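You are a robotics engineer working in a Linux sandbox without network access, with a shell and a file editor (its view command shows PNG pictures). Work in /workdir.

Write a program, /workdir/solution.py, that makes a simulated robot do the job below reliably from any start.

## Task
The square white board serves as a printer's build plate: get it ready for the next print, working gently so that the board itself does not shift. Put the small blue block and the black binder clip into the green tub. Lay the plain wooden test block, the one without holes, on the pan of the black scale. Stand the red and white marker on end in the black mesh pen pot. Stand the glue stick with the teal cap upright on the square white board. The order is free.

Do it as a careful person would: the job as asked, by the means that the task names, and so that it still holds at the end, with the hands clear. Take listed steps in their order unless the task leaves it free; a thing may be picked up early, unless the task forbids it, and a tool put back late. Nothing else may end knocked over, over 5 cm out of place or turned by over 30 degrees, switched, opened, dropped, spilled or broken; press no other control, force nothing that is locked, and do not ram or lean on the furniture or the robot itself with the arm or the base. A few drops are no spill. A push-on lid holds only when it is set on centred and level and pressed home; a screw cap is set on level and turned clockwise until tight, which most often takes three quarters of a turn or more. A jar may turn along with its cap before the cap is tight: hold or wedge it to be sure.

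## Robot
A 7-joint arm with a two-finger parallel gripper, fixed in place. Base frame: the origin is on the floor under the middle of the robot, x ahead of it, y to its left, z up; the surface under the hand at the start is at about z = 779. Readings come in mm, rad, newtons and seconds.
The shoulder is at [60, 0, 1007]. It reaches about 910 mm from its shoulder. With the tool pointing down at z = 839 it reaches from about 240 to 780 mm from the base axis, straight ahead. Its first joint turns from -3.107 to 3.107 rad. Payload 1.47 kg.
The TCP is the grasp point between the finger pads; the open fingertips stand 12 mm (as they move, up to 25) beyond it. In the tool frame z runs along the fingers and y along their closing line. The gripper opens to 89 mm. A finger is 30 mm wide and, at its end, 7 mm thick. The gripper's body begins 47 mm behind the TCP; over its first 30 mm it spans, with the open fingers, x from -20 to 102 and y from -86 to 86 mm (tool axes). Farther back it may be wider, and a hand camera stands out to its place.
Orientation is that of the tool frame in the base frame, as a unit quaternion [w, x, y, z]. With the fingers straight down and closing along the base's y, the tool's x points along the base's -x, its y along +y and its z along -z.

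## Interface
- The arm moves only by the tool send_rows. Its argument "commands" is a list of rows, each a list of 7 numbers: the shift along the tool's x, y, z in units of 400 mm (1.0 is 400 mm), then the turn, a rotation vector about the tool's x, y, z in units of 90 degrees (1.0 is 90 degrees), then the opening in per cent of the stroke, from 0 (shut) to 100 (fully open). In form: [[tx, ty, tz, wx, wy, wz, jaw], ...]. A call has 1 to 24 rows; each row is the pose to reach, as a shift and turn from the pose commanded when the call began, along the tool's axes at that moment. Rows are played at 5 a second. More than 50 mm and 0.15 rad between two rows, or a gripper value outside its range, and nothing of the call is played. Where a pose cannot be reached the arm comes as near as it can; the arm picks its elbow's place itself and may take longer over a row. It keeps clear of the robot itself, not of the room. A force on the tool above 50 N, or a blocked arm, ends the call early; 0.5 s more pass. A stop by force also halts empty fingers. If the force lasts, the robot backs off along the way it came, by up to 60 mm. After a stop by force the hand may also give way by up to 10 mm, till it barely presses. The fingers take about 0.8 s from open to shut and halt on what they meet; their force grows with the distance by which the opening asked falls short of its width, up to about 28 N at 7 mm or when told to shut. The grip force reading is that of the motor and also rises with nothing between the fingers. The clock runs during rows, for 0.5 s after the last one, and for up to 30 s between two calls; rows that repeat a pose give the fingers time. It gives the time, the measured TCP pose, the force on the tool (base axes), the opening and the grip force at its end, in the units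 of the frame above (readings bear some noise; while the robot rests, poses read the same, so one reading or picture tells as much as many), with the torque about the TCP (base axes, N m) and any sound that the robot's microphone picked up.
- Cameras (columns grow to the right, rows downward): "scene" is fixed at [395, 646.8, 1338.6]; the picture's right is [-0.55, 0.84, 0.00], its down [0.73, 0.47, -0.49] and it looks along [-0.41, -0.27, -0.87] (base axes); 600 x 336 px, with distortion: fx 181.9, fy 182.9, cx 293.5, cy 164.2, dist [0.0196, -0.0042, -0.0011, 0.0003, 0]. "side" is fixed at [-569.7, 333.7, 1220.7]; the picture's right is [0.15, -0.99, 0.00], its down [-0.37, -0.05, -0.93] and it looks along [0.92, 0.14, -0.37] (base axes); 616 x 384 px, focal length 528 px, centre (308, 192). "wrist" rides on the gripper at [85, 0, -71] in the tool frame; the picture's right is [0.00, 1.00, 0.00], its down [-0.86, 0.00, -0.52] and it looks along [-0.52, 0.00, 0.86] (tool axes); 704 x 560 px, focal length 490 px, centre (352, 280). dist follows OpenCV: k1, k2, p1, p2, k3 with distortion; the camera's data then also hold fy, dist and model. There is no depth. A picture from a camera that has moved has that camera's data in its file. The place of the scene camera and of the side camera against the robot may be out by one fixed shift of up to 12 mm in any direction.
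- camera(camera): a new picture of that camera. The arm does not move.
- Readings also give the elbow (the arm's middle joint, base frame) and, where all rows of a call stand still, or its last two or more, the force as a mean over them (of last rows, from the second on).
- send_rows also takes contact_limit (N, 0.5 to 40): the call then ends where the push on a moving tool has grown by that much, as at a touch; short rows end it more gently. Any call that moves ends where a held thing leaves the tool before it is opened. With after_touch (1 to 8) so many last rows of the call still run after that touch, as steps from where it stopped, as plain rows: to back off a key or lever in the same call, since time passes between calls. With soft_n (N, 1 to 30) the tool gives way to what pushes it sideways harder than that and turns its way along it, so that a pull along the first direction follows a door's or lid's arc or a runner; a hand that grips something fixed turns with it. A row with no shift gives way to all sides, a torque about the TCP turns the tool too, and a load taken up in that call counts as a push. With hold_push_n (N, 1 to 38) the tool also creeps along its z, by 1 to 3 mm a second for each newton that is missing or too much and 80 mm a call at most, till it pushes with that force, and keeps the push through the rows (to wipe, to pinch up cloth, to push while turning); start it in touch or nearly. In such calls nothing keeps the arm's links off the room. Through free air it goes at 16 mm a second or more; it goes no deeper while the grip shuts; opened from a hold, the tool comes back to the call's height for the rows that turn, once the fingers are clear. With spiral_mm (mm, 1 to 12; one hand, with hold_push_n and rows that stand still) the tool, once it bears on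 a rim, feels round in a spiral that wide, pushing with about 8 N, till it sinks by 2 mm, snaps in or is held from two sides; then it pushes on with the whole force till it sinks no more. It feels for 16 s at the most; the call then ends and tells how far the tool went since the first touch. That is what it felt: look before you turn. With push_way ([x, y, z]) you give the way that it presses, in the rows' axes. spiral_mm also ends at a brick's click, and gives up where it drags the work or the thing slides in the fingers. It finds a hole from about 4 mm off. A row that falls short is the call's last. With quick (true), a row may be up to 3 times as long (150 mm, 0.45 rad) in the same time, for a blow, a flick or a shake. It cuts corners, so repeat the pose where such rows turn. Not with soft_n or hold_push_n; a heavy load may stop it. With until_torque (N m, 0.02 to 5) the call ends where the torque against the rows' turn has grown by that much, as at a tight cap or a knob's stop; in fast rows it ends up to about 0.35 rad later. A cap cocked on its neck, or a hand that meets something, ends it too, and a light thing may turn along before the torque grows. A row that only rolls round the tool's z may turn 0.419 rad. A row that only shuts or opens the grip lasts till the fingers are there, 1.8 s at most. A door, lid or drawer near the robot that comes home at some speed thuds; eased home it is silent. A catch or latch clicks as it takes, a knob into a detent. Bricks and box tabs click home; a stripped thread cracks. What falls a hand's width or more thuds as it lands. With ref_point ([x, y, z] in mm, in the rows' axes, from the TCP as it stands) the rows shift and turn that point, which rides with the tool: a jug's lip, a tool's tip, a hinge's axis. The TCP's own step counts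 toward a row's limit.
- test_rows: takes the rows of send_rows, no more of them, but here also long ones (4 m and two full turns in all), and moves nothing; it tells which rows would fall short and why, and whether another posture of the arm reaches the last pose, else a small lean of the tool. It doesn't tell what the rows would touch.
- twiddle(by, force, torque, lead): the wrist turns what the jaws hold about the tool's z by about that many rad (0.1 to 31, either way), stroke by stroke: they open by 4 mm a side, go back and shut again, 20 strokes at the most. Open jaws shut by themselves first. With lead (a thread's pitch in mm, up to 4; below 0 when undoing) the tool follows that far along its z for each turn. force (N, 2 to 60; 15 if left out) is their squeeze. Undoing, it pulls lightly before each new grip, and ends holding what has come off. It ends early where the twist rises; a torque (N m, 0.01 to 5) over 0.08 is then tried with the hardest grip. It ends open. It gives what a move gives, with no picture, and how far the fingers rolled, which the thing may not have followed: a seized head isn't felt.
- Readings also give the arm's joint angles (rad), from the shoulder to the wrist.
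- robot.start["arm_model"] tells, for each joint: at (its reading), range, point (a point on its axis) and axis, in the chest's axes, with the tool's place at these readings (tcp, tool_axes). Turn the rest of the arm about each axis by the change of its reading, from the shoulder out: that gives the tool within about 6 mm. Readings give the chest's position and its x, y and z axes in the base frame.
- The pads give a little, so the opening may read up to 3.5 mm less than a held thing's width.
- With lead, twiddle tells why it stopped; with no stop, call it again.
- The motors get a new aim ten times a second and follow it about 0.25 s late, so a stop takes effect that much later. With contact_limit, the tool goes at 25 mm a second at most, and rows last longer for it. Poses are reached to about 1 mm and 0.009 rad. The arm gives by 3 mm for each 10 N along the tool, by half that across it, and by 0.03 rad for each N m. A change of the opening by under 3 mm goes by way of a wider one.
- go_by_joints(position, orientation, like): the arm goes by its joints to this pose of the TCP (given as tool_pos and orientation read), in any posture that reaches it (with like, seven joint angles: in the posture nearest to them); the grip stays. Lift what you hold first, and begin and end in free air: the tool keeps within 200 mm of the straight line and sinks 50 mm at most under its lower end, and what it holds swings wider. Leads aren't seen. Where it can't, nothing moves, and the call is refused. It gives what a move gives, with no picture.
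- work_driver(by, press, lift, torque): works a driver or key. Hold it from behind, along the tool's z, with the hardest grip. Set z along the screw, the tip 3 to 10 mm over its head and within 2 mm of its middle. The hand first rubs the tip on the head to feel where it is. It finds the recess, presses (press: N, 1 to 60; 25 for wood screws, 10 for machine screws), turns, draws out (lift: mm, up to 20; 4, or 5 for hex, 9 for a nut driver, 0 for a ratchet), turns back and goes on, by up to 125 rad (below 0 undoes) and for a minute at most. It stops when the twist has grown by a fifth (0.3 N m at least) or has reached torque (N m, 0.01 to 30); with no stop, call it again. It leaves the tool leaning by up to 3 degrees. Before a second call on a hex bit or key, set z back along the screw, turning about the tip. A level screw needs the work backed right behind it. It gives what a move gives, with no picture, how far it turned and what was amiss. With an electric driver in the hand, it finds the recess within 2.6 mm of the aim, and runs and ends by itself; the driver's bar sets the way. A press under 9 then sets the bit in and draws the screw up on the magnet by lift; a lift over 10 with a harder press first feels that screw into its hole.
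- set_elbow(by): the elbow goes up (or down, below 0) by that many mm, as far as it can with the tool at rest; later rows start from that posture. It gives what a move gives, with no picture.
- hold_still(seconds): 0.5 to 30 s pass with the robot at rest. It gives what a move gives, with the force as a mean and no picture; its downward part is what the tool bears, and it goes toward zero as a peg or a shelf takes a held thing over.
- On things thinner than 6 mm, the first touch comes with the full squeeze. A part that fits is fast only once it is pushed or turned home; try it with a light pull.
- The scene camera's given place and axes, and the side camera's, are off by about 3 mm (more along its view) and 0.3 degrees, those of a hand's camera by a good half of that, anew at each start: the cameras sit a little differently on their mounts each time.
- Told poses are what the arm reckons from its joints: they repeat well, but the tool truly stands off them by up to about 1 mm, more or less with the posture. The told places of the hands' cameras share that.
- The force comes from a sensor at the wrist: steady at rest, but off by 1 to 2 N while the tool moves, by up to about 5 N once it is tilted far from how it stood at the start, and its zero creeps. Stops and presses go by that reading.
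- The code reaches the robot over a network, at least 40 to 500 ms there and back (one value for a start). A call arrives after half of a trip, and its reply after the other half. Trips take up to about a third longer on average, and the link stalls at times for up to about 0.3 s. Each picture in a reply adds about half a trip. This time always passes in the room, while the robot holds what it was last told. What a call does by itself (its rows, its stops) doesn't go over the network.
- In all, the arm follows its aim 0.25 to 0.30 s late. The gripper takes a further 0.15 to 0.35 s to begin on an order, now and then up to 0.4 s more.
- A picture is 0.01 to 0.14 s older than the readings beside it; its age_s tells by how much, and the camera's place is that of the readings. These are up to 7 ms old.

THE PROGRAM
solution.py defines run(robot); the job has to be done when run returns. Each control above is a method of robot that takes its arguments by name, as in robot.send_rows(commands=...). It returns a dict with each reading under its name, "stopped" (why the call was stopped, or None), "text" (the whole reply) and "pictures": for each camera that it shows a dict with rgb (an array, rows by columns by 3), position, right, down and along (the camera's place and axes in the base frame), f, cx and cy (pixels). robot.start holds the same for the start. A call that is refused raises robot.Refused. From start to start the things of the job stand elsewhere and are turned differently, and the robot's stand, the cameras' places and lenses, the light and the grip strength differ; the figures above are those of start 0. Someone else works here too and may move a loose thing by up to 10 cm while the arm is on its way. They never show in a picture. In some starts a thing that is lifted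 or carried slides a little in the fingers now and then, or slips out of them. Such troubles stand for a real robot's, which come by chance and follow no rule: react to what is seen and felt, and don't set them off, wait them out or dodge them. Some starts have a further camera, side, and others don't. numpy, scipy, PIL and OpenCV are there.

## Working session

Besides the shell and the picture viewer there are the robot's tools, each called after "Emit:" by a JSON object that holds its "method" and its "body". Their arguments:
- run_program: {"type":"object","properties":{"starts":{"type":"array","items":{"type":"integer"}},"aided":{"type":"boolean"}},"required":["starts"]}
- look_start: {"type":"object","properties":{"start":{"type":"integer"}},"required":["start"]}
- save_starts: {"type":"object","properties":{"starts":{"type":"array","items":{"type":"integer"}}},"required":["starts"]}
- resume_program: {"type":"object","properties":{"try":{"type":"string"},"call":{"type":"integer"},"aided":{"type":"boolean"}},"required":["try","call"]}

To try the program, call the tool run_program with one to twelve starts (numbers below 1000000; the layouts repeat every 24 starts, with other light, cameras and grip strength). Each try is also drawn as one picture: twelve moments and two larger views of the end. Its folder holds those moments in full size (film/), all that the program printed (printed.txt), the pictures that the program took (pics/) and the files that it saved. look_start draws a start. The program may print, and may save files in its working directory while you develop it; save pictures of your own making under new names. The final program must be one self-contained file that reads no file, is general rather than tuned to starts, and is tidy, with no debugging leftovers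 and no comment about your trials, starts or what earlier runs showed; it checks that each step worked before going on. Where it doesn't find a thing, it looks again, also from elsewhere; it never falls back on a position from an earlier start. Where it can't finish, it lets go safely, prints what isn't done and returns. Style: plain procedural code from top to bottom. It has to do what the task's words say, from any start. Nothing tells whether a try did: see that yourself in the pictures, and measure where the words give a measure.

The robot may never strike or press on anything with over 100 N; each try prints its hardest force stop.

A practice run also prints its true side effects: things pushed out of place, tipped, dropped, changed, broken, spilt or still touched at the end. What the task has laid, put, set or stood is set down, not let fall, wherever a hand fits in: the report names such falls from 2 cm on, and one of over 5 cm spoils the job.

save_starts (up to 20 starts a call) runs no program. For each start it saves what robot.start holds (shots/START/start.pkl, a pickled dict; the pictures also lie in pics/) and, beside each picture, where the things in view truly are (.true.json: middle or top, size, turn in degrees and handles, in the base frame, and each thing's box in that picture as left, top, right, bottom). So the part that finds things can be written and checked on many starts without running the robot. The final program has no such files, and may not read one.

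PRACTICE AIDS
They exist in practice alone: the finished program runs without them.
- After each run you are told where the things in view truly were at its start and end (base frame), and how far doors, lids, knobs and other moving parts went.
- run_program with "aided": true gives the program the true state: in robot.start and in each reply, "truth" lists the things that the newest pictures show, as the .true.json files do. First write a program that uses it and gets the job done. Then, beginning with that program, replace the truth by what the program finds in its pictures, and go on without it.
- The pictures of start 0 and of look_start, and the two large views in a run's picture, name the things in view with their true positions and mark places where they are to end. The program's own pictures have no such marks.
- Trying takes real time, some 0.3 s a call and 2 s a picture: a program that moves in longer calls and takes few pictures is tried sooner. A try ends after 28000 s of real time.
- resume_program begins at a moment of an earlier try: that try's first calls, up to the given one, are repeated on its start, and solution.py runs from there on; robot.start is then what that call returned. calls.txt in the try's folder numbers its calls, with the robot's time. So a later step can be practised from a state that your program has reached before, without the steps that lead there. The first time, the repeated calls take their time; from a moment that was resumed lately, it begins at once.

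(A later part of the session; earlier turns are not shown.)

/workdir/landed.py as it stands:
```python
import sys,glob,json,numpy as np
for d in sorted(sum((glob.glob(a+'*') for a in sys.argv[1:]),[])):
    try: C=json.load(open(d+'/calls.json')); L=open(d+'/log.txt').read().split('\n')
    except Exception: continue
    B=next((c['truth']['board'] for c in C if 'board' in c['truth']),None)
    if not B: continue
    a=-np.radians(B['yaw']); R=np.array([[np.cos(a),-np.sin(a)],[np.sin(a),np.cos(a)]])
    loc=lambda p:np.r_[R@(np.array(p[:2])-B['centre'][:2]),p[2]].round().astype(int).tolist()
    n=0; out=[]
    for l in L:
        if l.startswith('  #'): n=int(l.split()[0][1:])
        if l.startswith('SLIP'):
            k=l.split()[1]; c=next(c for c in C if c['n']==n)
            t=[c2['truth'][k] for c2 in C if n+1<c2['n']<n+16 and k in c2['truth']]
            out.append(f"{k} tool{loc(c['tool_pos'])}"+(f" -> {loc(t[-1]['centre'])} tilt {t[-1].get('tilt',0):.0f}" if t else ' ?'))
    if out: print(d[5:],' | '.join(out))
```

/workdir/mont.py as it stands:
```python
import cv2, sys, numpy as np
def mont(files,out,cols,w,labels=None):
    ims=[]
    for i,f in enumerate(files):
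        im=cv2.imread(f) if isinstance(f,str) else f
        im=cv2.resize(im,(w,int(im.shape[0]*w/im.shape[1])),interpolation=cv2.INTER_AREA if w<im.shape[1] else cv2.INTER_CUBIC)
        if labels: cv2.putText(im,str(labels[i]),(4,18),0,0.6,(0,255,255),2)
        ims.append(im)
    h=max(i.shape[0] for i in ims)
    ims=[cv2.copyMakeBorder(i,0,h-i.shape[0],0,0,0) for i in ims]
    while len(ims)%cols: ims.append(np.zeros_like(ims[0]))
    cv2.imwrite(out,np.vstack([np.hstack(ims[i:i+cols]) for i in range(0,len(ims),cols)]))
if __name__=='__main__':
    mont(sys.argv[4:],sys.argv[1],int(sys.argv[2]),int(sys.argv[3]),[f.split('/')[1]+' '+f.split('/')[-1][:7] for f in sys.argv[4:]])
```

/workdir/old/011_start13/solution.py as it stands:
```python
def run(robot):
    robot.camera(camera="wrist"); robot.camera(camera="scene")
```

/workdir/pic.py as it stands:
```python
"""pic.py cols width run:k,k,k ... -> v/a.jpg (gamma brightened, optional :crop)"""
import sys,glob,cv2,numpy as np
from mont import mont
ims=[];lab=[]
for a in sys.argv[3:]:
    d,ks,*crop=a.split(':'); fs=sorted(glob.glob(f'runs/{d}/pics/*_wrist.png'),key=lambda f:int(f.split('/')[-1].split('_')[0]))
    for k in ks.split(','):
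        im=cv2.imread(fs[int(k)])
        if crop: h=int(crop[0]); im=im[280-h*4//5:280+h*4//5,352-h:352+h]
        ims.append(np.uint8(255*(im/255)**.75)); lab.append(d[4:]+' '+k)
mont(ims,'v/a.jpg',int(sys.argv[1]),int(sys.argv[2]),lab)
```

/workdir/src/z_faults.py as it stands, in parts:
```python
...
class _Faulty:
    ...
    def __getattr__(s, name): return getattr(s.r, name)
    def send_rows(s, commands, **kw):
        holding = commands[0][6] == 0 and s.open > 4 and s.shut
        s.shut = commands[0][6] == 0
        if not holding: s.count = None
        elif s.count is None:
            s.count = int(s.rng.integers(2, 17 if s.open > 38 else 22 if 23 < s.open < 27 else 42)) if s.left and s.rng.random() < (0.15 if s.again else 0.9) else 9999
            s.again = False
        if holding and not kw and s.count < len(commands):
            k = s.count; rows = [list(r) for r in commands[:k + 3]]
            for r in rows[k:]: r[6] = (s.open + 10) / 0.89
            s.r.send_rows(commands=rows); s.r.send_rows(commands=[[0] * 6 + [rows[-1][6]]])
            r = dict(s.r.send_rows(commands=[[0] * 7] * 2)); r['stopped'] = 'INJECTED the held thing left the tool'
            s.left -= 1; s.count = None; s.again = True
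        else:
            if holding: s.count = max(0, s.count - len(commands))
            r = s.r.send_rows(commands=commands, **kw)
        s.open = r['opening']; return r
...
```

Emit:
{"method": "run_program", "body": {"starts": [6,8,13,22,23,21], "aided": true}}

```text
start 6: the program ran to its end; ended at 708 s after 528 calls; force stops 0; side effects: none; picture: runs/015_start6/film.png
truly, at the start (base frame, mm): small block eraser middle [410.0, 467.0, 789.0], turned -45.0 degrees; small parts tub middle [151.0, 531.0, 787.0], turned -106.0 degrees; binder clip middle [423.0, 539.0, 793.0], turned 139.0 degrees; wooden stop block middle [544.0, 559.0, 793.0], turned -45.0 degrees; kitchen scale pan top [395.0, 734.0, 778.0], turned -45.0 degrees; marker pen middle [614.0, 429.0, 794.0], turned -124.0 degrees; pen pot top [601.0, 163.0, 783.0], turned 132.0 degrees; glue stick middle [645.0, 262.0, 827.0], turned -65.0 degrees; square work board middle [539.0, 467.0, 782.0], turned -44.0 degrees; steel ruler middle [371.0, 341.0, 780.0], turned -45.0 degrees; sticky note middle [532.0, 458.0, 785.0], turned -39.0 degrees; pen pot middle [601.0, 163.0, 828.0], turned 132.0 degrees; kitchen scale tare button middle [360.0, 622.0, 779.0], slid to -0.0 (shut 0.0, open 2.0)
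truly, at the end (base frame, mm): small block eraser middle [142.0, 504.0, 768.0], turned -106.0 degrees; small parts tub middle [150.0, 532.0, 787.0], turned -106.0 degrees; binder clip middle [144.0, 527.0, 777.0], turned 76.0 degrees; wooden stop block middle [395.0, 735.0, 786.0], turned -90.0 degrees; kitchen scale pan top [395.0, 734.0, 778.0], turned -45.0 degrees; marker pen middle [594.0, 158.0, 850.0], turned 39.0 degrees; pen pot top [601.0, 163.0, 783.0], turned 132.0 degrees; glue stick middle [601.0, 373.0, 833.0], turned -53.0 degrees; square work board middle [539.0, 467.0, 782.0], turned -44.0 degrees; pen pot middle [601.0, 163.0, 828.0], turned 132.0 degrees; thick cable connector middle [784.0, 184.0, 788.0], turned 72.0 degrees; sticky note middle [532.0, 458.0, 785.0], turned -39.0 degrees; steel ruler middle [371.0, 341.0, 780.0], turned -45.0 degrees; thin lead connector middle [864.0, 128.0, 784.0], turned 75.0 degrees; thick black cable middle [646.0, 37.0, 753.0]; unsharpened pencil middle [755.0, 584.0, 820.0], turned -126.0 degrees
truly, parts that move: kitchen scale tare button slides from 0 (shut) to 2 (open) mm: -0 at the start, -0 to -0 on the way, -0 at the end

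start 8: the program ran to its end; ended at 582 s after 438 calls; force stops 0; side effects: glue stick was dropped, not set down; glue stick was let fall 5 cm into its place; picture: runs/015_start8/film.png
truly, at the start (base frame, mm): small block eraser middle [198.0, 537.0, 789.0], turned -45.0 degrees; small parts tub middle [14.0, 669.0, 787.0], turned -47.0 degrees; binder clip middle [272.0, 497.0, 793.0], turned -138.0 degrees; wooden stop block middle [332.0, 629.0, 793.0], turned -45.0 degrees; kitchen scale pan top [182.0, 805.0, 778.0], turned -45.0 degrees; marker pen middle [413.0, 492.0, 794.0], turned 32.0 degrees; pen pot top [306.0, 257.0, 783.0], turned -60.0 degrees; glue stick middle [588.0, 532.0, 827.0], turned -121.0 degrees; square work board middle [327.0, 538.0, 782.0], turned -44.0 degrees; steel ruler middle [158.0, 412.0, 780.0], turned -44.0 degrees; pen pot middle [306.0, 257.0, 828.0], turned -60.0 degrees; kitchen scale tare button middle [148.0, 692.0, 779.0], slid to -0.0 (shut 0.0, open 2.0); sticky note middle [319.0, 529.0, 785.0], turned -39.0 degrees; small barrel plug middle [-122.0, 708.0, 781.0], turned 39.0 degrees; electric pencil sharpener middle [-154.0, 752.0, 840.0], turned -51.0 degrees
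truly, at the end (base frame, mm): small block eraser middle [-8.0, 689.0, 768.0], turned -47.0 degrees; small parts tub middle [13.0, 669.0, 787.0], turned -47.0 degrees; binder clip middle [21.0, 665.0, 772.0], turned 133.0 degrees; wooden stop block middle [180.0, 804.0, 786.0], turned -75.0 degrees; kitchen scale pan top [182.0, 805.0, 778.0], turned -45.0 degrees; marker pen middle [309.0, 248.0, 850.0], turned -100.0 degrees; pen pot top [306.0, 257.0, 783.0], turned -60.0 degrees; glue stick middle [372.0, 554.0, 833.0], turned -103.0 degrees; square work board middle [327.0, 538.0, 782.0], turned -44.0 degrees; sticky note middle [319.0, 529.0, 785.0], turned -39.0 degrees; unsharpened pencil middle [543.0, 655.0, 820.0], turned -126.0 degrees; unsharpened pencil middle [521.0, 682.0, 820.0], turned -126.0 degrees; unsharpened pencil middle [496.0, 702.0, 820.0], turned -126.0 degrees; unsharpened pencil middle [474.0, 724.0, 820.0], turned -126.0 degrees; unsharpened pencil middle [449.0, 742.0, 820.0], turned -126.0 degrees; narrow work board middle [512.0, 697.0, 782.0], turned -46.0 degrees
truly, parts that move: kitchen scale tare button slides from 0 (shut) to 2 (open) mm: -0 at the start, -0 to -0 on the way, -0 at the end

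start 13: the program ran to its end; ended at 584 s after 488 calls; force stops 0; side effects: none; picture: runs/015_start13/film.png
truly, at the start (base frame, mm): small block eraser middle [268.0, 538.0, 789.0], turned -45.0 degrees; small parts tub middle [8.0, 598.0, 787.0], turned 0.0 degrees; binder clip middle [378.0, 395.0, 793.0], turned 64.0 degrees; wooden stop block middle [403.0, 629.0, 793.0], turned -45.0 degrees; kitchen scale pan top [253.0, 805.0, 778.0], turned -45.0 degrees; marker pen middle [504.0, 496.0, 794.0], turned -144.0 degrees; pen pot top [373.0, 211.0, 783.0], turned -51.0 degrees; glue stick middle [468.0, 156.0, 827.0], turned 63.0 degrees; square work board middle [398.0, 538.0, 782.0], turned -44.0 degrees; shavings bin middle [-102.0, 752.0, 859.0], turned -51.0 degrees; electric pencil sharpener middle [-84.0, 752.0, 840.0], turned -51.0 degrees; small barrel plug middle [-52.0, 708.0, 781.0], turned 39.0 degrees; steel ruler middle [229.0, 412.0, 780.0], turned -44.0 degrees
truly, at the end (base frame, mm): small block eraser middle [39.0, 598.0, 768.0], turned 180.0 degrees; small parts tub middle [8.0, 598.0, 787.0], turned 0.0 degrees; binder clip middle [83.0, 596.0, 768.0], turned 23.0 degrees; wooden stop block middle [255.0, 806.0, 786.0], turned -90.0 degrees; kitchen scale pan top [253.0, 805.0, 778.0], turned -45.0 degrees; marker pen middle [366.0, 219.0, 850.0], turned -50.0 degrees; pen pot top [373.0, 211.0, 783.0], turned -51.0 degrees; glue stick middle [396.0, 594.0, 833.0], turned 106.0 degrees; square work board middle [398.0, 538.0, 782.0], turned -44.0 degrees; sticky note middle [390.0, 529.0, 785.0], turned -39.0 degrees; unsharpened pencil middle [614.0, 655.0, 820.0], turned -126.0 degrees; unsharpened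 pencil middle [591.0, 682.0, 820.0], turned -126.0 degrees; unsharpened pencil middle [567.0, 702.0, 820.0], turned -126.0 degrees; unsharpened pencil middle [545.0, 724.0, 820.0], turned -126.0 degrees; unsharpened pencil middle [519.0, 742.0, 820.0], turned -126.0 degrees; sharpened pencil middle [493.0, 761.0, 820.0], turned -126.0 degrees
truly, parts that move: kitchen scale tare button slides from 0 (shut) to 2 (open) mm: -0 at the start, -0 to -0 on the way, -0 at the end

start 22: the program ran to its end; ended at 890 s after 706 calls; force stops 0; side effects: none; picture: runs/015_start22/film.png
truly, at the start (base frame, mm): small block eraser middle [233.0, 573.0, 789.0], turned -45.0 degrees; small parts tub middle [62.0, 672.0, 787.0], turned -53.0 degrees; binder clip middle [475.0, 573.0, 793.0], turned -56.0 degrees; wooden stop block middle [367.0, 665.0, 793.0], turned -45.0 degrees; kitchen scale pan top [217.0, 840.0, 778.0], turned -45.0 degrees; marker pen middle [406.0, 474.0, 794.0], turned 73.0 degrees; pen pot top [479.0, 354.0, 783.0], turned -91.0 degrees; glue stick middle [720.0, 522.0, 827.0], turned 71.0 degrees; square work board middle [362.0, 573.0, 782.0], turned -44.0 degrees; steel ruler middle [194.0, 447.0, 780.0], turned -44.0 degrees; sticky note middle [355.0, 564.0, 785.0], turned -39.0 degrees; pen pot middle [479.0, 354.0, 828.0], turned -91.0 degrees
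truly, at the end (base frame, mm): small block eraser middle [48.0, 698.0, 778.0], turned 125.0 degrees; small parts tub middle [62.0, 672.0, 787.0], turned -53.0 degrees; binder clip middle [51.0, 686.0, 772.0], turned 126.0 degrees; wooden stop block middle [219.0, 840.0, 786.0], turned -105.0 degrees; kitchen scale pan top [217.0, 840.0, 778.0], turned -45.0 degrees; marker pen middle [478.0, 348.0, 850.0], turned 23.0 degrees; pen pot top [479.0, 354.0, 783.0], turned -91.0 degrees; glue stick middle [416.0, 559.0, 833.0], turned -31.0 degrees; square work board middle [362.0, 573.0, 782.0], turned -44.0 degrees; pen pot middle [479.0, 354.0, 828.0], turned -91.0 degrees; sticky note middle [355.0, 564.0, 785.0], turned -39.0 degrees; unsharpened pencil middle [578.0, 690.0, 820.0], turned -126.0 degrees; unsharpened pencil middle [556.0, 717.0, 820.0], turned -126.0 degrees; unsharpened pencil middle [536.0, 740.0, 822.0], turned -128.0 degrees; unsharpened pencil middle [509.0, 759.0, 820.0], turned -126.0 degrees; thick cable connector middle [607.0, 291.0, 788.0], turned 72.0 degrees
truly, parts that move: sharpener rotor turns from 0 (shut) to 360 (open) degrees: -0 at the start, -0 to -0 on the way, -0 at the end; kitchen scale tare button slides from 0 (shut) to 2 (open) mm: -0 at the start, -0 to -0 on the way, -0 at the end

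start 23: the program ran to its end; ended at 1188 s after 883 calls; force stops 0; side effects: green tub was pushed out of place; wood block was dropped, not set down; wooden stop block was let fall 6 cm into its place; picture: runs/015_start23/film.png
truly, at the start (base frame, mm): small block eraser middle [233.0, 573.0, 789.0], turned -45.0 degrees; small parts tub middle [69.0, 642.0, 787.0], turned 61.0 degrees; binder clip middle [467.0, 588.0, 793.0], turned -77.0 degrees; wooden stop block middle [367.0, 665.0, 793.0], turned -45.0 degrees; kitchen scale pan top [217.0, 840.0, 778.0], turned -45.0 degrees; marker pen middle [368.0, 473.0, 794.0], turned 53.0 degrees; pen pot top [385.0, 305.0, 783.0], turned -117.0 degrees; glue stick middle [658.0, 379.0, 827.0], turned -44.0 degrees; square work board middle [362.0, 573.0, 782.0], turned -44.0 degrees; pen pot middle [385.0, 305.0, 828.0], turned -117.0 degrees; thick black cable middle [470.0, 144.0, 753.0]; thin black lead middle [548.0, 50.0, 727.0]; thick cable connector middle [607.0, 291.0, 788.0], turned 72.0 degrees; thin lead connector middle [687.0, 234.0, 784.0], turned 75.0 degrees; plastic film roll middle [744.0, 36.0, 790.0]
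truly, at the end (base frame, mm): small block eraser middle [68.0, 680.0, 764.0], turned -133.0 degrees; small parts tub middle [54.0, 733.0, 787.0], turned 47.0 degrees; binder clip middle [443.0, 589.0, 793.0], turned -80.0 degrees; wooden stop block middle [229.0, 830.0, 786.0], turned -71.0 degrees; kitchen scale pan top [217.0, 840.0, 778.0], turned -45.0 degrees; marker pen middle [378.0, 309.0, 850.0], turned -14.0 degrees; pen pot top [385.0, 305.0, 783.0], turned -117.0 degrees; glue stick middle [340.0, 632.0, 833.0], turned -51.0 degrees; square work board middle [362.0, 573.0, 782.0], turned -44.0 degrees; sticky note middle [355.0, 564.0, 785.0], turned -39.0 degrees; unsharpened pencil middle [532.0, 737.0, 820.0], turned -126.0 degrees; unsharpened pencil middle [556.0, 717.0, 820.0], turned -126.0 degrees; unsharpened pencil middle [578.0, 690.0, 820.0], turned -126.0 degrees; unsharpened pencil middle [509.0, 759.0, 820.0], turned -126.0 degrees; unsharpened pencil middle [484.0, 778.0, 820.0], turned -126.0 degrees; sharpened pencil middle [458.0, 796.0, 820.0], turned -126.0 degrees
truly, parts that move: kitchen scale tare button slides from 0 (shut) to 2 (open) mm: -0 at the start, -0 to -0 on the way, -0 at the end
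Not done: the blue block is not in the green tub

start 21: the program ran to its end; ended at 844 s after 526 calls; force stops 0; side effects: none; picture: runs/015_start21/film.png
truly, at the start (base frame, mm): small block eraser middle [198.0, 537.0, 789.0], turned -45.0 degrees; small parts tub middle [-9.0, 600.0, 787.0], turned -104.0 degrees; binder clip middle [225.0, 609.0, 793.0], turned -139.0 degrees; wooden stop block middle [332.0, 629.0, 793.0], turned -45.0 degrees; kitchen scale pan top [182.0, 805.0, 778.0], turned -45.0 degrees; marker pen middle [312.0, 424.0, 794.0], turned -165.0 degrees; pen pot top [392.0, 305.0, 783.0], turned 145.0 degrees; glue stick middle [470.0, 223.0, 827.0], turned -155.0 degrees; square work board middle [327.0, 538.0, 782.0], turned -44.0 degrees; steel ruler middle [158.0, 412.0, 780.0], turned -44.0 degrees; small barrel plug middle [-122.0, 708.0, 781.0], turned 39.0 degrees; electric pencil sharpener middle [-154.0, 752.0, 840.0], turned -51.0 degrees
truly, at the end (base frame, mm): small block eraser middle [-3.0, 628.0, 768.0], turned -103.0 degrees; small parts tub middle [-9.0, 601.0, 787.0], turned -104.0 degrees; binder clip middle [-12.0, 598.0, 772.0], turned 66.0 degrees; wooden stop block middle [183.0, 804.0, 786.0], turned -75.0 degrees; kitchen scale pan top [182.0, 805.0, 778.0], turned -45.0 degrees; marker pen middle [383.0, 309.0, 850.0], turned -29.0 degrees; pen pot top [392.0, 305.0, 783.0], turned 145.0 degrees; glue stick middle [347.0, 584.0, 833.0], turned -24.0 degrees; square work board middle [327.0, 538.0, 782.0], turned -44.0 degrees; sticky note middle [319.0, 529.0, 785.0], turned -39.0 degrees; unsharpened pencil middle [543.0, 655.0, 820.0], turned -126.0 degrees; unsharpened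 pencil middle [521.0, 682.0, 820.0], turned -126.0 degrees; unsharpened pencil middle [496.0, 702.0, 820.0], turned -126.0 degrees; unsharpened pencil middle [474.0, 724.0, 820.0], turned -126.0 degrees; unsharpened pencil middle [449.0, 742.0, 820.0], turned -126.0 degrees; pen pot middle [392.0, 305.0, 828.0], turned 145.0 degrees
truly, parts that move: kitchen scale tare button slides from 0 (shut) to 2 (open) mm: -0 at the start, -0 to -0 on the way, -0 at the end
```

```bash
cd /workdir; python judge.py runs/015 700; python landed.py runs/015 | sed 's/tool\[[^]]*\] //g'
```

```text
015_start13 FAIL ['clip'] 584.0 135 pics ['trim [1.11 0.67 0.67] 0.77 0.06'] err 0.7 
    SLIP clip | NOT CARRIED clip | SLIP wood | NOT CARRIED wood | NOT BY ROWS | GONE marker 0.04 | SLIP glue | SLIP clip | NOT CARRIED clip
015_start21 ok 842.9 144 pics ['trim [0.74 1.81 0.44] 0.85 0.05'] err 1.0 
    SLIP clip | NOT CARRIED clip | found clip [208. 566. 794.] BIGERR [-1.8, -4.9, 0.0] 16 [  0.99   0.97 | GONE block 0.01 | SLIP block | NOT CARRIED block | SLIP wood | NOT CARRIED wood | NOT BY ROWS | SLIP marker | NOT CARRIED marker | SLIP glue | NOT CARRIED glue | found glue [486. 407. 791.] BIGERR [2.1, -3.2, -31.3] -54 [  0.81   0. | found glue [484. 408. 791.] BIGERR [0.8, -1.7, -31.3] -54 [  0.54   0.
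015_start22 ok 889.3 191 pics ['trim [-1.06 -1.34 -0.64] 0.85 0.05'] err 1.2 
    GONE clip -0.01 | SLIP clip | NOT CARRIED clip | SLIP wood | NOT CARRIED wood | NOT BY ROWS | SLIP wood | NOT BY ROWS | SLIP marker | NOT CARRIED marker | SLIP marker x2 | NOT CARRIED marker x2 | SLIP marker | NOT CARRIED marker | found marker [385. 570. 794.] BIGERR [-0.9, 1.1, 6.0] -0 [  0.23   0.2 | SLIP marker | NOT CARRIED marker | SLIP marker | NOT CARRIED marker | SLIP glue | NOT CARRIED glue | SLIP glue
015_start23 FAIL ['clip', 'block'] 1187.9 236 pics ['trim [-0.4  -3.13 -0.23] 0.85 0.07'] err 2.4 
    SLIP clip | NOT CARRIED clip | SLIP block | NOT CARRIED block | GONE block 0.02 | BLOCKED block x4 | SLIP wood | NOT CARRIED wood | GONE marker 0.02 | GONE block 0.01 | BLOCKED block | BAD WIDTH block 0.0 | BAD WIDTH block 19.6 | BLOCKED block | SLIP glue | NOT CARRIED glue | found glue [561. 453. 791.] BIGERR [-1.5, 3.9, 1.0] 180 [  0.66   0.46 | found glue [561. 453. 791.] BIGERR [-2.0, 3.7, 1.0] 180 [  0.52   0.95 | BAD WIDTH block 19.6 x3 | BLOCKED block | BAD WIDTH block 19.9 | BAD WIDTH block 19.6 x2 | BLOCKED block | BAD WIDTH block 19.6 x2 | BLOCKED block
015_start6 ok 707.1 147 pics ['trim [0.15 1.24 0.09] 0.8 0.03'] err 0.8 
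    SLIP clip | NOT CARRIED clip | SLIP wood | NOT CARRIED wood | SLIP marker | NOT CARRIED marker | SLIP marker | NOT CARRIED marker | SLIP glue | NOT CARRIED glue | found clip [503. 486. 794.] BIGERR [1.7, -3.4, 0.0] 11 [  0.83   0.71 
015_start8 ok 581.6 121 pics ['trim [-0.12  2.01 -0.09] 0.79 0.06'] err 1.3 
    SLIP block | NOT CARRIED block | SLIP wood | NOT CARRIED wood | SLIP marker | NOT CARRIED marker | SLIP glue | NOT CARRIED glue
015_start13 clip -> [37, -74, 793] tilt 0 | wood -> [-78, 73, 793] tilt 0 | glue -> [316, -227, 890] tilt 0 | clip -> [-267, -177, 768] tilt 0
015_start21 clip -> [-123, -60, 793] tilt 0 | block -> [-41, -93, 789] tilt 0 | wood -> [-217, 88, 786] tilt 0 | marker -> [72, -89, 794] tilt 18 | glue -> [174, 22, 795] tilt 95
015_start22 clip -> [-301, -142, 772] tilt 0 | wood -> [-236, 86, 786] tilt 0 | wood -> [-231, 83, 786] tilt 0 | marker -> [75, -32, 795] tilt 36 | marker -> [74, -29, 795] tilt 36 | marker -> [80, -23, 794] tilt 18 | marker -> [20, 14, 793] tilt 54 | marker -> [9, 15, 794] tilt 0 | marker -> [-35, 6, 795] tilt 72 | glue -> [-16, 32, 798] tilt 90 | glue -> [-38, 39, 798] tilt 90
015_start23 clip -> [47, 68, 793] tilt 0 | block -> [-206, -151, 764] tilt 0 | wood -> [-274, 92, 786] tilt 0 | glue -> [259, 53, 792] tilt 90
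015_start6 clip -> [-118, -62, 793] tilt 0 | wood -> [-226, 83, 786] tilt 0 | marker -> [131, -42, 794] tilt 0 | marker -> [108, -37, 794] tilt 18 | glue -> [110, -25, 833] tilt 0
015_start8 block -> [-82, -81, 789] tilt 0 | wood -> [-100, 72, 793] tilt 0 | marker -> [118, -60, 794] tilt 144 | glue -> [21, 43, 833] tilt 0
```

```bash
cd /workdir && f() { sed 's/q\[.*\]//; s/send_rows/sr/; s/stopped in row/stop/' | cut -c1-120; }; grep -A200 -m1 "SLIP block" runs/015_start23/log.txt | grep -v "^  #" | head -34 | f; echo; grep -B4 -A1 "SLIP marker" runs/015_start22/log.txt | grep "sr\|send_rows" | f | head -24; grep -h "^strip" runs/015*/log.txt | head -12; grep -h -B2 "NOT BY ROWS" runs/015_start21/log.txt | cut -c1-330; grep -B2 "GONE block" runs/015_start23/log.txt | grep pic
```

```text
SLIP block
NOT CARRIED block
found tub [ 68. 644. 788.] err [-1.0, 2.1, 0.0] -0 [  0.28   0.24   0.01 760.03] 4
===== block
found tub [ 68. 644. 788.] err [-1.1, 2.3, 0.0] -0 [  0.28   0.24   0.08 760.87] 4
found block [108. 607. 768.] err [-0.9, -0.1, 3.1] -4 [  0.39   0.52   0.11 759.17] 36
block cost 143.74 lean/roll [10.  0.] 49.97
GONE block 0.02
===== block
found tub [ 68. 644. 788.] err [-1.4, 2.0, 0.0] -0 [  0.28   0.24   0.04 759.27] 4
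found block [109. 607. 768.] err [0.1, -0.1, 3.2] -6 [  0.3    0.3    0.05 759.21] 30
block cost 143.32 lean/roll [10.  0.] 49.97
touch 48.39
BLOCKED block
===== block
found tub [ 68. 645. 788.] err [-1.4, 2.4, 0.0] -0 [  0.28   0.23   0.06 759.78] 4
found block [108. 607. 766.] err [-0.6, 0.1, 1.5] -6 [  0.29   0.33   0.09 757.49] 24
block cost 227.97 lean/roll [10.  0.] 38.97
      true tub [69, 644, 787, 61, 0]
touch 51.71
BLOCKED block
===== block
found tub [ 67. 646. 788.] err [-1.8, 1.9, 0.0] -0 [  0.3    0.24   0.05 760.3 ] 4
found block [108. 607. 766.] err [-0.6, 0.1, 1.1] -6 [  0.26   0.28   0.11 757.13] 24
block cost 263.77 lean/roll [31.  0.] 49.97
touch 43.09
BLOCKED block
===== block
found tub [ 67. 647. 788.] err [-0.9, 1.8, 0.0] -0 [  0.29   0.25   0.05 760.92] 4
found block [108. 607. 768.] err [-0.7, 0.4, 3.5] -6 [  0.29   0.31   0.09 759.57] 24
block cost 310.7 lean/roll [31.  0.] 38.97
touch 47.36
BLOCKED block
===== wood

  #266 sr 4 t345.5 [418.6, 521.1, 875.2] o20.0 F[0.0, -0.1, -0.3]   
  #268 sr 24 t350.8 [406.0, 536.9, 894.3] o0.0 F[0.4, -0.1, 0.1]  INJECTED the held thing left the tool 
  #307 sr 2 t394.4 [401.2, 546.0, 812.8] o17.6 F[0.1, -0.1, 0.2]   
  #308 sr 4 t395.9 [400.6, 546.0, 874.0] o0.0 F[0.4, 0.0, -0.4]   
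  #326 sr 4 t420.2 [400.3, 548.7, 874.7] o17.6 F[0.1, 0.0, 0.2]   
  #328 sr 24 t424.6 [399.1, 550.6, 870.6] o0.0 F[0.4, -0.2, 0.1]  INJECTED the held thing left the tool 
  #403 sr 4 t520.3 [412.0, 550.6, 875.0] o20.0 F[0.4, -0.4, -0.7]   
  #405 sr 24 t527.4 [394.7, 556.9, 938.7] o0.0 F[0.2, 0.0, -0.1]  INJECTED the held thing left the tool 
  #445 sr 4 t573.6 [400.3, 615.5, 874.0] o18.0 F[0.3, 0.0, -0.6]   
  #447 sr 24 t574.8 [400.5, 616.0, 874.9] o0.0 F[0.4, 0.0, -0.4]  stop 1: the held thing left the tool; the commanded po
  #487 sr 4 t620.0 [393.3, 624.3, 873.1] o20.0 F[0.4, 0.0, -1.2]   
  #489 sr 24 t627.5 [396.0, 545.6, 954.0] o0.0 F[0.3, 0.1, -0.4]  INJECTED the held thing left the tool 
strip [0.03 0.04 0.04 0.03 0.04 0.04 0.03 0.03 0.03] 18.99
strip [0.03 0.02 0.03 0.02 0.04 0.03 0.03 0.02 0.01] 18.99
strip [0.57 0.6  0.63 0.66 0.71 0.75 0.79 0.82 0.86] 116.01
strip [0.83 0.85 0.86 0.86 0.87 0.9  0.89 0.91 1.01] 116.01
strip [0.52 0.55 0.54 0.56 0.56 0.58 0.66 0.71 0.75] 116.01
strip [0.36 0.28 0.23 0.22 0.21 0.22 0.22 0.23 0.22] 116.01
strip [0.82 0.82 0.85 0.88 0.94 0.93 0.93 0.96 0.92] 116.0
strip [0.54 0.59 0.56 0.52 0.49 0.42 0.41 0.36 0.35] 116.0
strip [0.64 0.66 0.69 0.7  0.74 0.77 0.77 0.82 0.86] 116.01
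strip [0.99 0.97 0.98 1.03 1.06 1.1  1.07 0.96 1.  ] 116.01
strip [-0.01 -0.01 -0.    0.02  0.04  0.05  0.07  0.07  0.08] 18.99
strip [-0.04 -0.04 -0.03 -0.01 -0.01  0.01  0.06  0.06  0.08] 18.99
  #302 send_rows 4 t499.9 [186.2, 793.8, 869.6] o51.8 F[-0.5, -0.2, -1.3] q[1.4, 1.2, -0.1, 0.7, 0.3, 0.9, -0.6]  
  #303 test would fall short: row 2, 3 (row 2: the arm is stretched; short by 20.0 mm and 0.0 rad; another posture of the arm reaches the last pose)
NOT BY ROWS
  #144 camera pic42
  #329 camera pic91
```

```bash
cd /workdir && cat > lifts.py <<'E'
import sys,glob,re,json
for d in sorted(sum((glob.glob(a+'*') for a in sys.argv[2:]),[])):
    k=sys.argv[1]; L=open(d+'/log.txt').read(); out=[]; tilt='0'
    for part in L.split('===== ')[1:]:
        if part.startswith(k) and k+' cost' in part:
            pre,post=part.split(k+' cost',1); t=re.findall(r'true %s \[.*, (-?\d+)\]'%k,pre); tilt=t[-1] if t else tilt
            m=re.search(r'send_rows 2 t([\d.]+) \[.*?\] o([\d.]+)',post)
            if m and float(m[2])<45:
                s=re.search(r't([\d.]+) \[[^\n]*?\] o0\.\d([^\n]*)',post)
                out.append(f"r{tilt} o{m[2]}"+('' if not s else f" {'inj' if 'INJ' in s[2] else 'SLIP'}@{float(s[1])-float(m[1]):.1f}"))
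        t=re.findall(r'true %s \[.*, (-?\d+)\]'%k,part); tilt=t[-1] if t else tilt
    print(d[5:],' | '.join(out))
E
python lifts.py marker runs/007 runs/008 runs/009 runs/010 runs/015 | grep "|"; python pic.py 3 500 015_start23:41 015_start22:$(grep -B6 "#307 " runs/015_start22/log.txt | grep -o "pic[0-9]*" | tail -1 | tr -d pic | awk '{print $1-1}'),$(grep -B6 "#444 " runs/015_start22/log.txt | grep -o "pic[0-9]*" | tail -1 | tr -d pic | awk '{print $1-1}') 015_start13:$(grep -B1 "GONE marker" runs/015_start13/log.txt | grep -o "pic[0-9]*" | tr -d pic | awk '{print $1-1}') 015_start23:$(grep -B2 "GONE marker" runs/015_start23/log.txt | grep -o "pic[0-9]*" | tr -d pic | awk '{print $1-1}'),39
```

```text
008_start111 r0 o20.0 SLIP@1.6 | r36 o17.7 SLIP@1.5 | r36 o17.9
008_start113 r0 o20.0 SLIP@4.3 | r54 o17.9
008_start117 r0 o20.0 SLIP@6.8 | r36 o19.6 SLIP@8.4
010_start0 r0 o20.1 inj@6.9 | r0 o20.1 SLIP@33.5 | r90 o17.5 inj@7.9 | r54 o17.9
010_start1 r0 o19.9 inj@6.6 | r18 o19.1
010_start13 r0 o16.8 inj@8.6 | r145 o16.8
010_start2 r0 o20.0 inj@5.7 | r0 o20.0 inj@8.7 | r54 o16.8
010_start3 r0 o16.9 inj@10.2 | r36 o19.5 SLIP@1.6 | r108 o17.7 inj@13.8 | r54 o38.7 | r54 o16.9
010_start6 r0 o20.1 inj@12.0 | r162 o39.1 | r162 o16.7 inj@9.4 | r178 o20.1 inj@14.0
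015_start21 r0 o16.9 inj@7.2 | r18 o19.1
015_start22 r0 o20.0 inj@6.7 | r36 o17.6 SLIP@1.5 | r36 o17.6 inj@6.0 | r18 o20.0 | r18 o20.0 inj@8.5 | r54 o17.6 SLIP@2.7 | r1 o20.0 inj@9.0 | r72 o17.6
015_start6 r0 o20.1 inj@9.6 | r0 o16.7 inj@7.4 | r18 o16.7
015_start8 r0 o19.9 inj@10.6 | r144 o16.8
```

View /workdir/v/a.jpg

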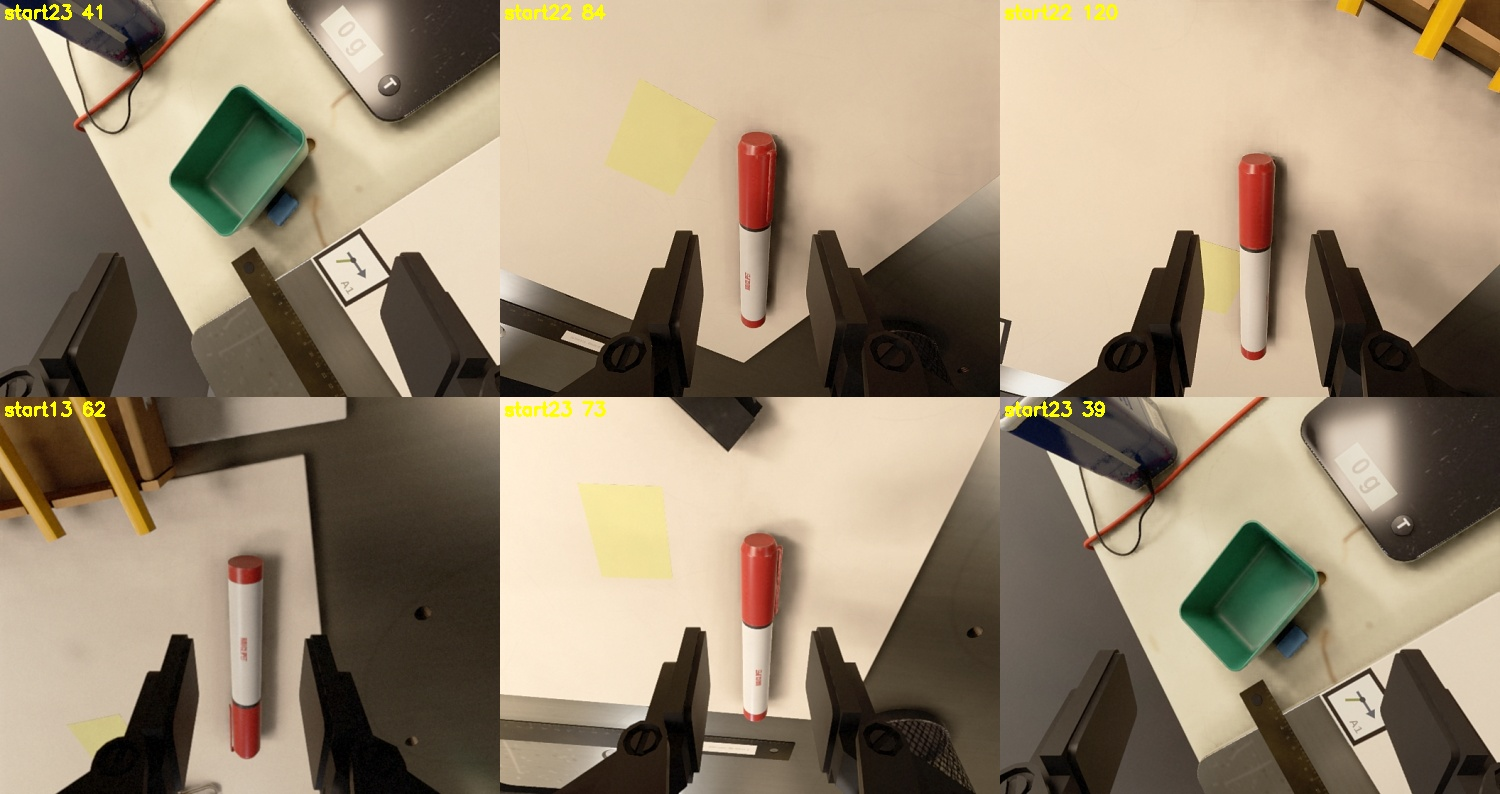

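```bash
cd /workdir && ls && wc -l src/*.py && cat build.sh && cat src/a_geom.py
```

```text
build.sh
data.py
ed.py
evalv.py
events.py
inhand.py
judge.py
landed.py
lifts.py
mont.py
pic.py
pics
plantest.py
replay.py
runs
shots
solution.py
src
src_aided
src_v2
start0
summ.py
summ2.py
t.py
v
  158 src/a_geom.py
  297 src/b_vision.py
  282 src/c_arm.py
  527 src/d_task.py
   27 src/z_faults.py
   62 src/z_harness.py
 1353 total
cd /workdir && cat src/{a_geom,b_vision,c_arm,d_task,z_harness}.py $@ > solution.py && python -c "exec(open('solution.py').read())"
"""Clear the white build plate and stand the glue stick on it.

Everything is found with the wrist camera.  Lengths are in mm, angles in rad,
and a pose is a 4 x 4 matrix in the base frame.  `job` is a dict that holds the
robot, its latest readings and the poses of the things seen so far.
"""
import contextlib
import itertools

import cv2
import numpy as np
from scipy.optimize import least_squares
from scipy.spatial.transform import Rotation

DEG = np.pi / 180
SHOULDER = np.array([60.0, 0.0, 1007.0])
CAMERA = np.array([85.0, 0.0, -71.0])       # in the tool frame
CAMERA_LEAN = 31 * DEG

DESK_Z = 779.0                              # the steel plate under the board
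BENCH_Z = DESK_Z - 19                       # the bench under the steel plate
BOARD_Z = DESK_Z + 6
BOARD_SIDE = 305.0
TUB_FLOOR, POT_FLOOR, PAN_TOP = 4.0, 4.0, 18.0
POT_RADIUS, POT_HEIGHT = 40.0, 98.0

LABELS = {
    "block": "the blue block is not in the green tub",
    "clip": "the binder clip is not in the green tub",
    "wood": "the wooden block is not on the scale",
    "marker": "the marker is not in the pen pot",
    "glue": "the glue stick is not standing on the board",
}


# ---------------------------------------------------------------- geometry

def pose(position=(0, 0, 0), yaw=0.0, pitch=0.0, roll=0.0):
    matrix = np.eye(4)
    matrix[:3, :3] = Rotation.from_euler("ZYX", [yaw, pitch, roll]).as_matrix()
    matrix[:3, 3] = position
    return matrix


def hand_pose(position, heading, lean=0.0, roll=0.0):
    """Fingers down, the camera's side towards `heading`, the tips leaning that way."""
    return pose(position, heading, -lean, np.pi + roll)


def apply(matrix, points):
    return np.asarray(points, float) @ matrix[:3, :3].T + matrix[:3, 3]


def local(matrix, points):
    return (np.asarray(points, float) - matrix[:3, 3]) @ matrix[:3, :3]


def raised(matrix, height):
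    return pose((0, 0, height)) @ matrix


def turned(matrix, pivot, angle):
    return pose(pivot, angle) @ pose(-pivot) @ matrix


def wrap(angle):
    return (angle + np.pi) % (2 * np.pi) - np.pi


def direction(angle):
    return np.array([np.cos(angle), np.sin(angle), 0.0])


def bearing(vector):
    return np.arctan2(vector[1], vector[0])


def turn_between(a, b):
    """Rotation vector from pose a to pose b, in a's axes."""
    return Rotation.from_matrix(a[:3, :3].T @ b[:3, :3]).as_rotvec()


def cheapest_first(items):
    return sorted(items, key=lambda item: item[0])


def loop(length, width, z, corner=0.0):
    """Points round a level rectangle with rounded corners."""
    angles = (np.arange(24) + 0.5) * 15 * DEG
    units = np.c_[np.cos(angles), np.sin(angles)]
    points = np.sign(units) * [length / 2 - corner, width / 2 - corner] + corner * units
    sides = [np.linspace(a, b, 1 + int(np.linalg.norm(b - a) / 8), endpoint=False)
             for a, b in zip(points, np.roll(points, -1, 0))]
    points = np.unique(np.vstack(sides), axis=0)
    return np.c_[points, np.full(len(points), float(z))]


def box(length, width, height, corner=0.0):
    return np.vstack([loop(length, width, z, corner) for z in (0, height)])


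def lathe(*rings):
    """Points of a round body, from (radius, z) pairs."""
    return np.vstack([loop(2 * radius, 2 * radius, z, radius) for radius, z in rings])


# Each thing as it stands, with the origin in the middle of its foot.  The
# fingers close along its y.  The clip's origin is under its body.
CLIP_BODY = np.array([[x, y, z] for y in (-16, 16) for x, z in ((-10, 1), (-8, 16), (4, 11), (10, 3))])
MARKER_CAP = lathe((9.3, 88), (9.3, 130), (7, 135))
MARKER_TAIL = lathe((8, 0), (8, 8.5))
GLUE_CAP = lathe((12.3, 57), (12.3, 93), (8, 97))
SHAPES = {
    "block": box(30, 17, 9, 2),
    "clip": np.vstack([box(20, 32, 16), box(32, 14, 8) + [26, 0, 0]]),
    "wood": box(118, 42, 16),
    "marker": lathe(*[(9, z) for z in np.linspace(0, 135, 12)]),
    "glue": lathe(*[(12.3, z) for z in np.linspace(0, 97, 9)]),
    "tub": np.vstack([loop(100 + 15 * k, 70 + 15 * k, 55 * k, 12) for k in np.linspace(0, 1, 6)]),
    "pot": lathe(*[(POT_RADIUS, z) for z in np.linspace(0, POT_HEIGHT, 5)]),
    "scale": np.vstack([loop(140, 190, 0, 20), loop(170, 220, 10, 20), loop(170, 220, PAN_TOP, 20)]),
}
STICKS = "marker", "glue"
UPRIGHT, ON_SIDE, TIPPED, UPSIDE_DOWN = pose(), pose(roll=np.pi / 2), pose(pitch=np.pi / 2), pose(roll=np.pi)

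COMPASS = np.array([direction(angle)[:2] for angle in np.arange(32) * np.pi / 16])


def telling_parts(name):
    """The parts of the thing by whose colour it is known."""
    return {"clip": [CLIP_BODY], "marker": [MARKER_CAP, MARKER_TAIL], "glue": [GLUE_CAP]}.get(name, [SHAPES[name]])


def centre_of(points):
    return (points.min(0) + points.max(0)) / 2


def middle(name, at):
    return apply(at, centre_of(np.vstack(telling_parts(name))))


def foot_level(name, at):
    return apply(at, SHAPES[name])[:, 2].min()


def stands(name, at):
    return name in STICKS and abs(at[2, 2]) > 0.7


def resting(name, at):
    """The thing turned as it is at this pose, with the middle of its foot at the origin."""
    x, y, _ = apply(at, centre_of(SHAPES[name]))
    return pose((-x, -y, -foot_level(name, at))) @ at


def lengthwise(name, at):
    """The bearing of the longest of the thing's axes that lie level."""
    return bearing(at[:, np.argmax(np.ptp(SHAPES[name], axis=0) * (np.abs(at[2, :3]) < 0.7))])
```

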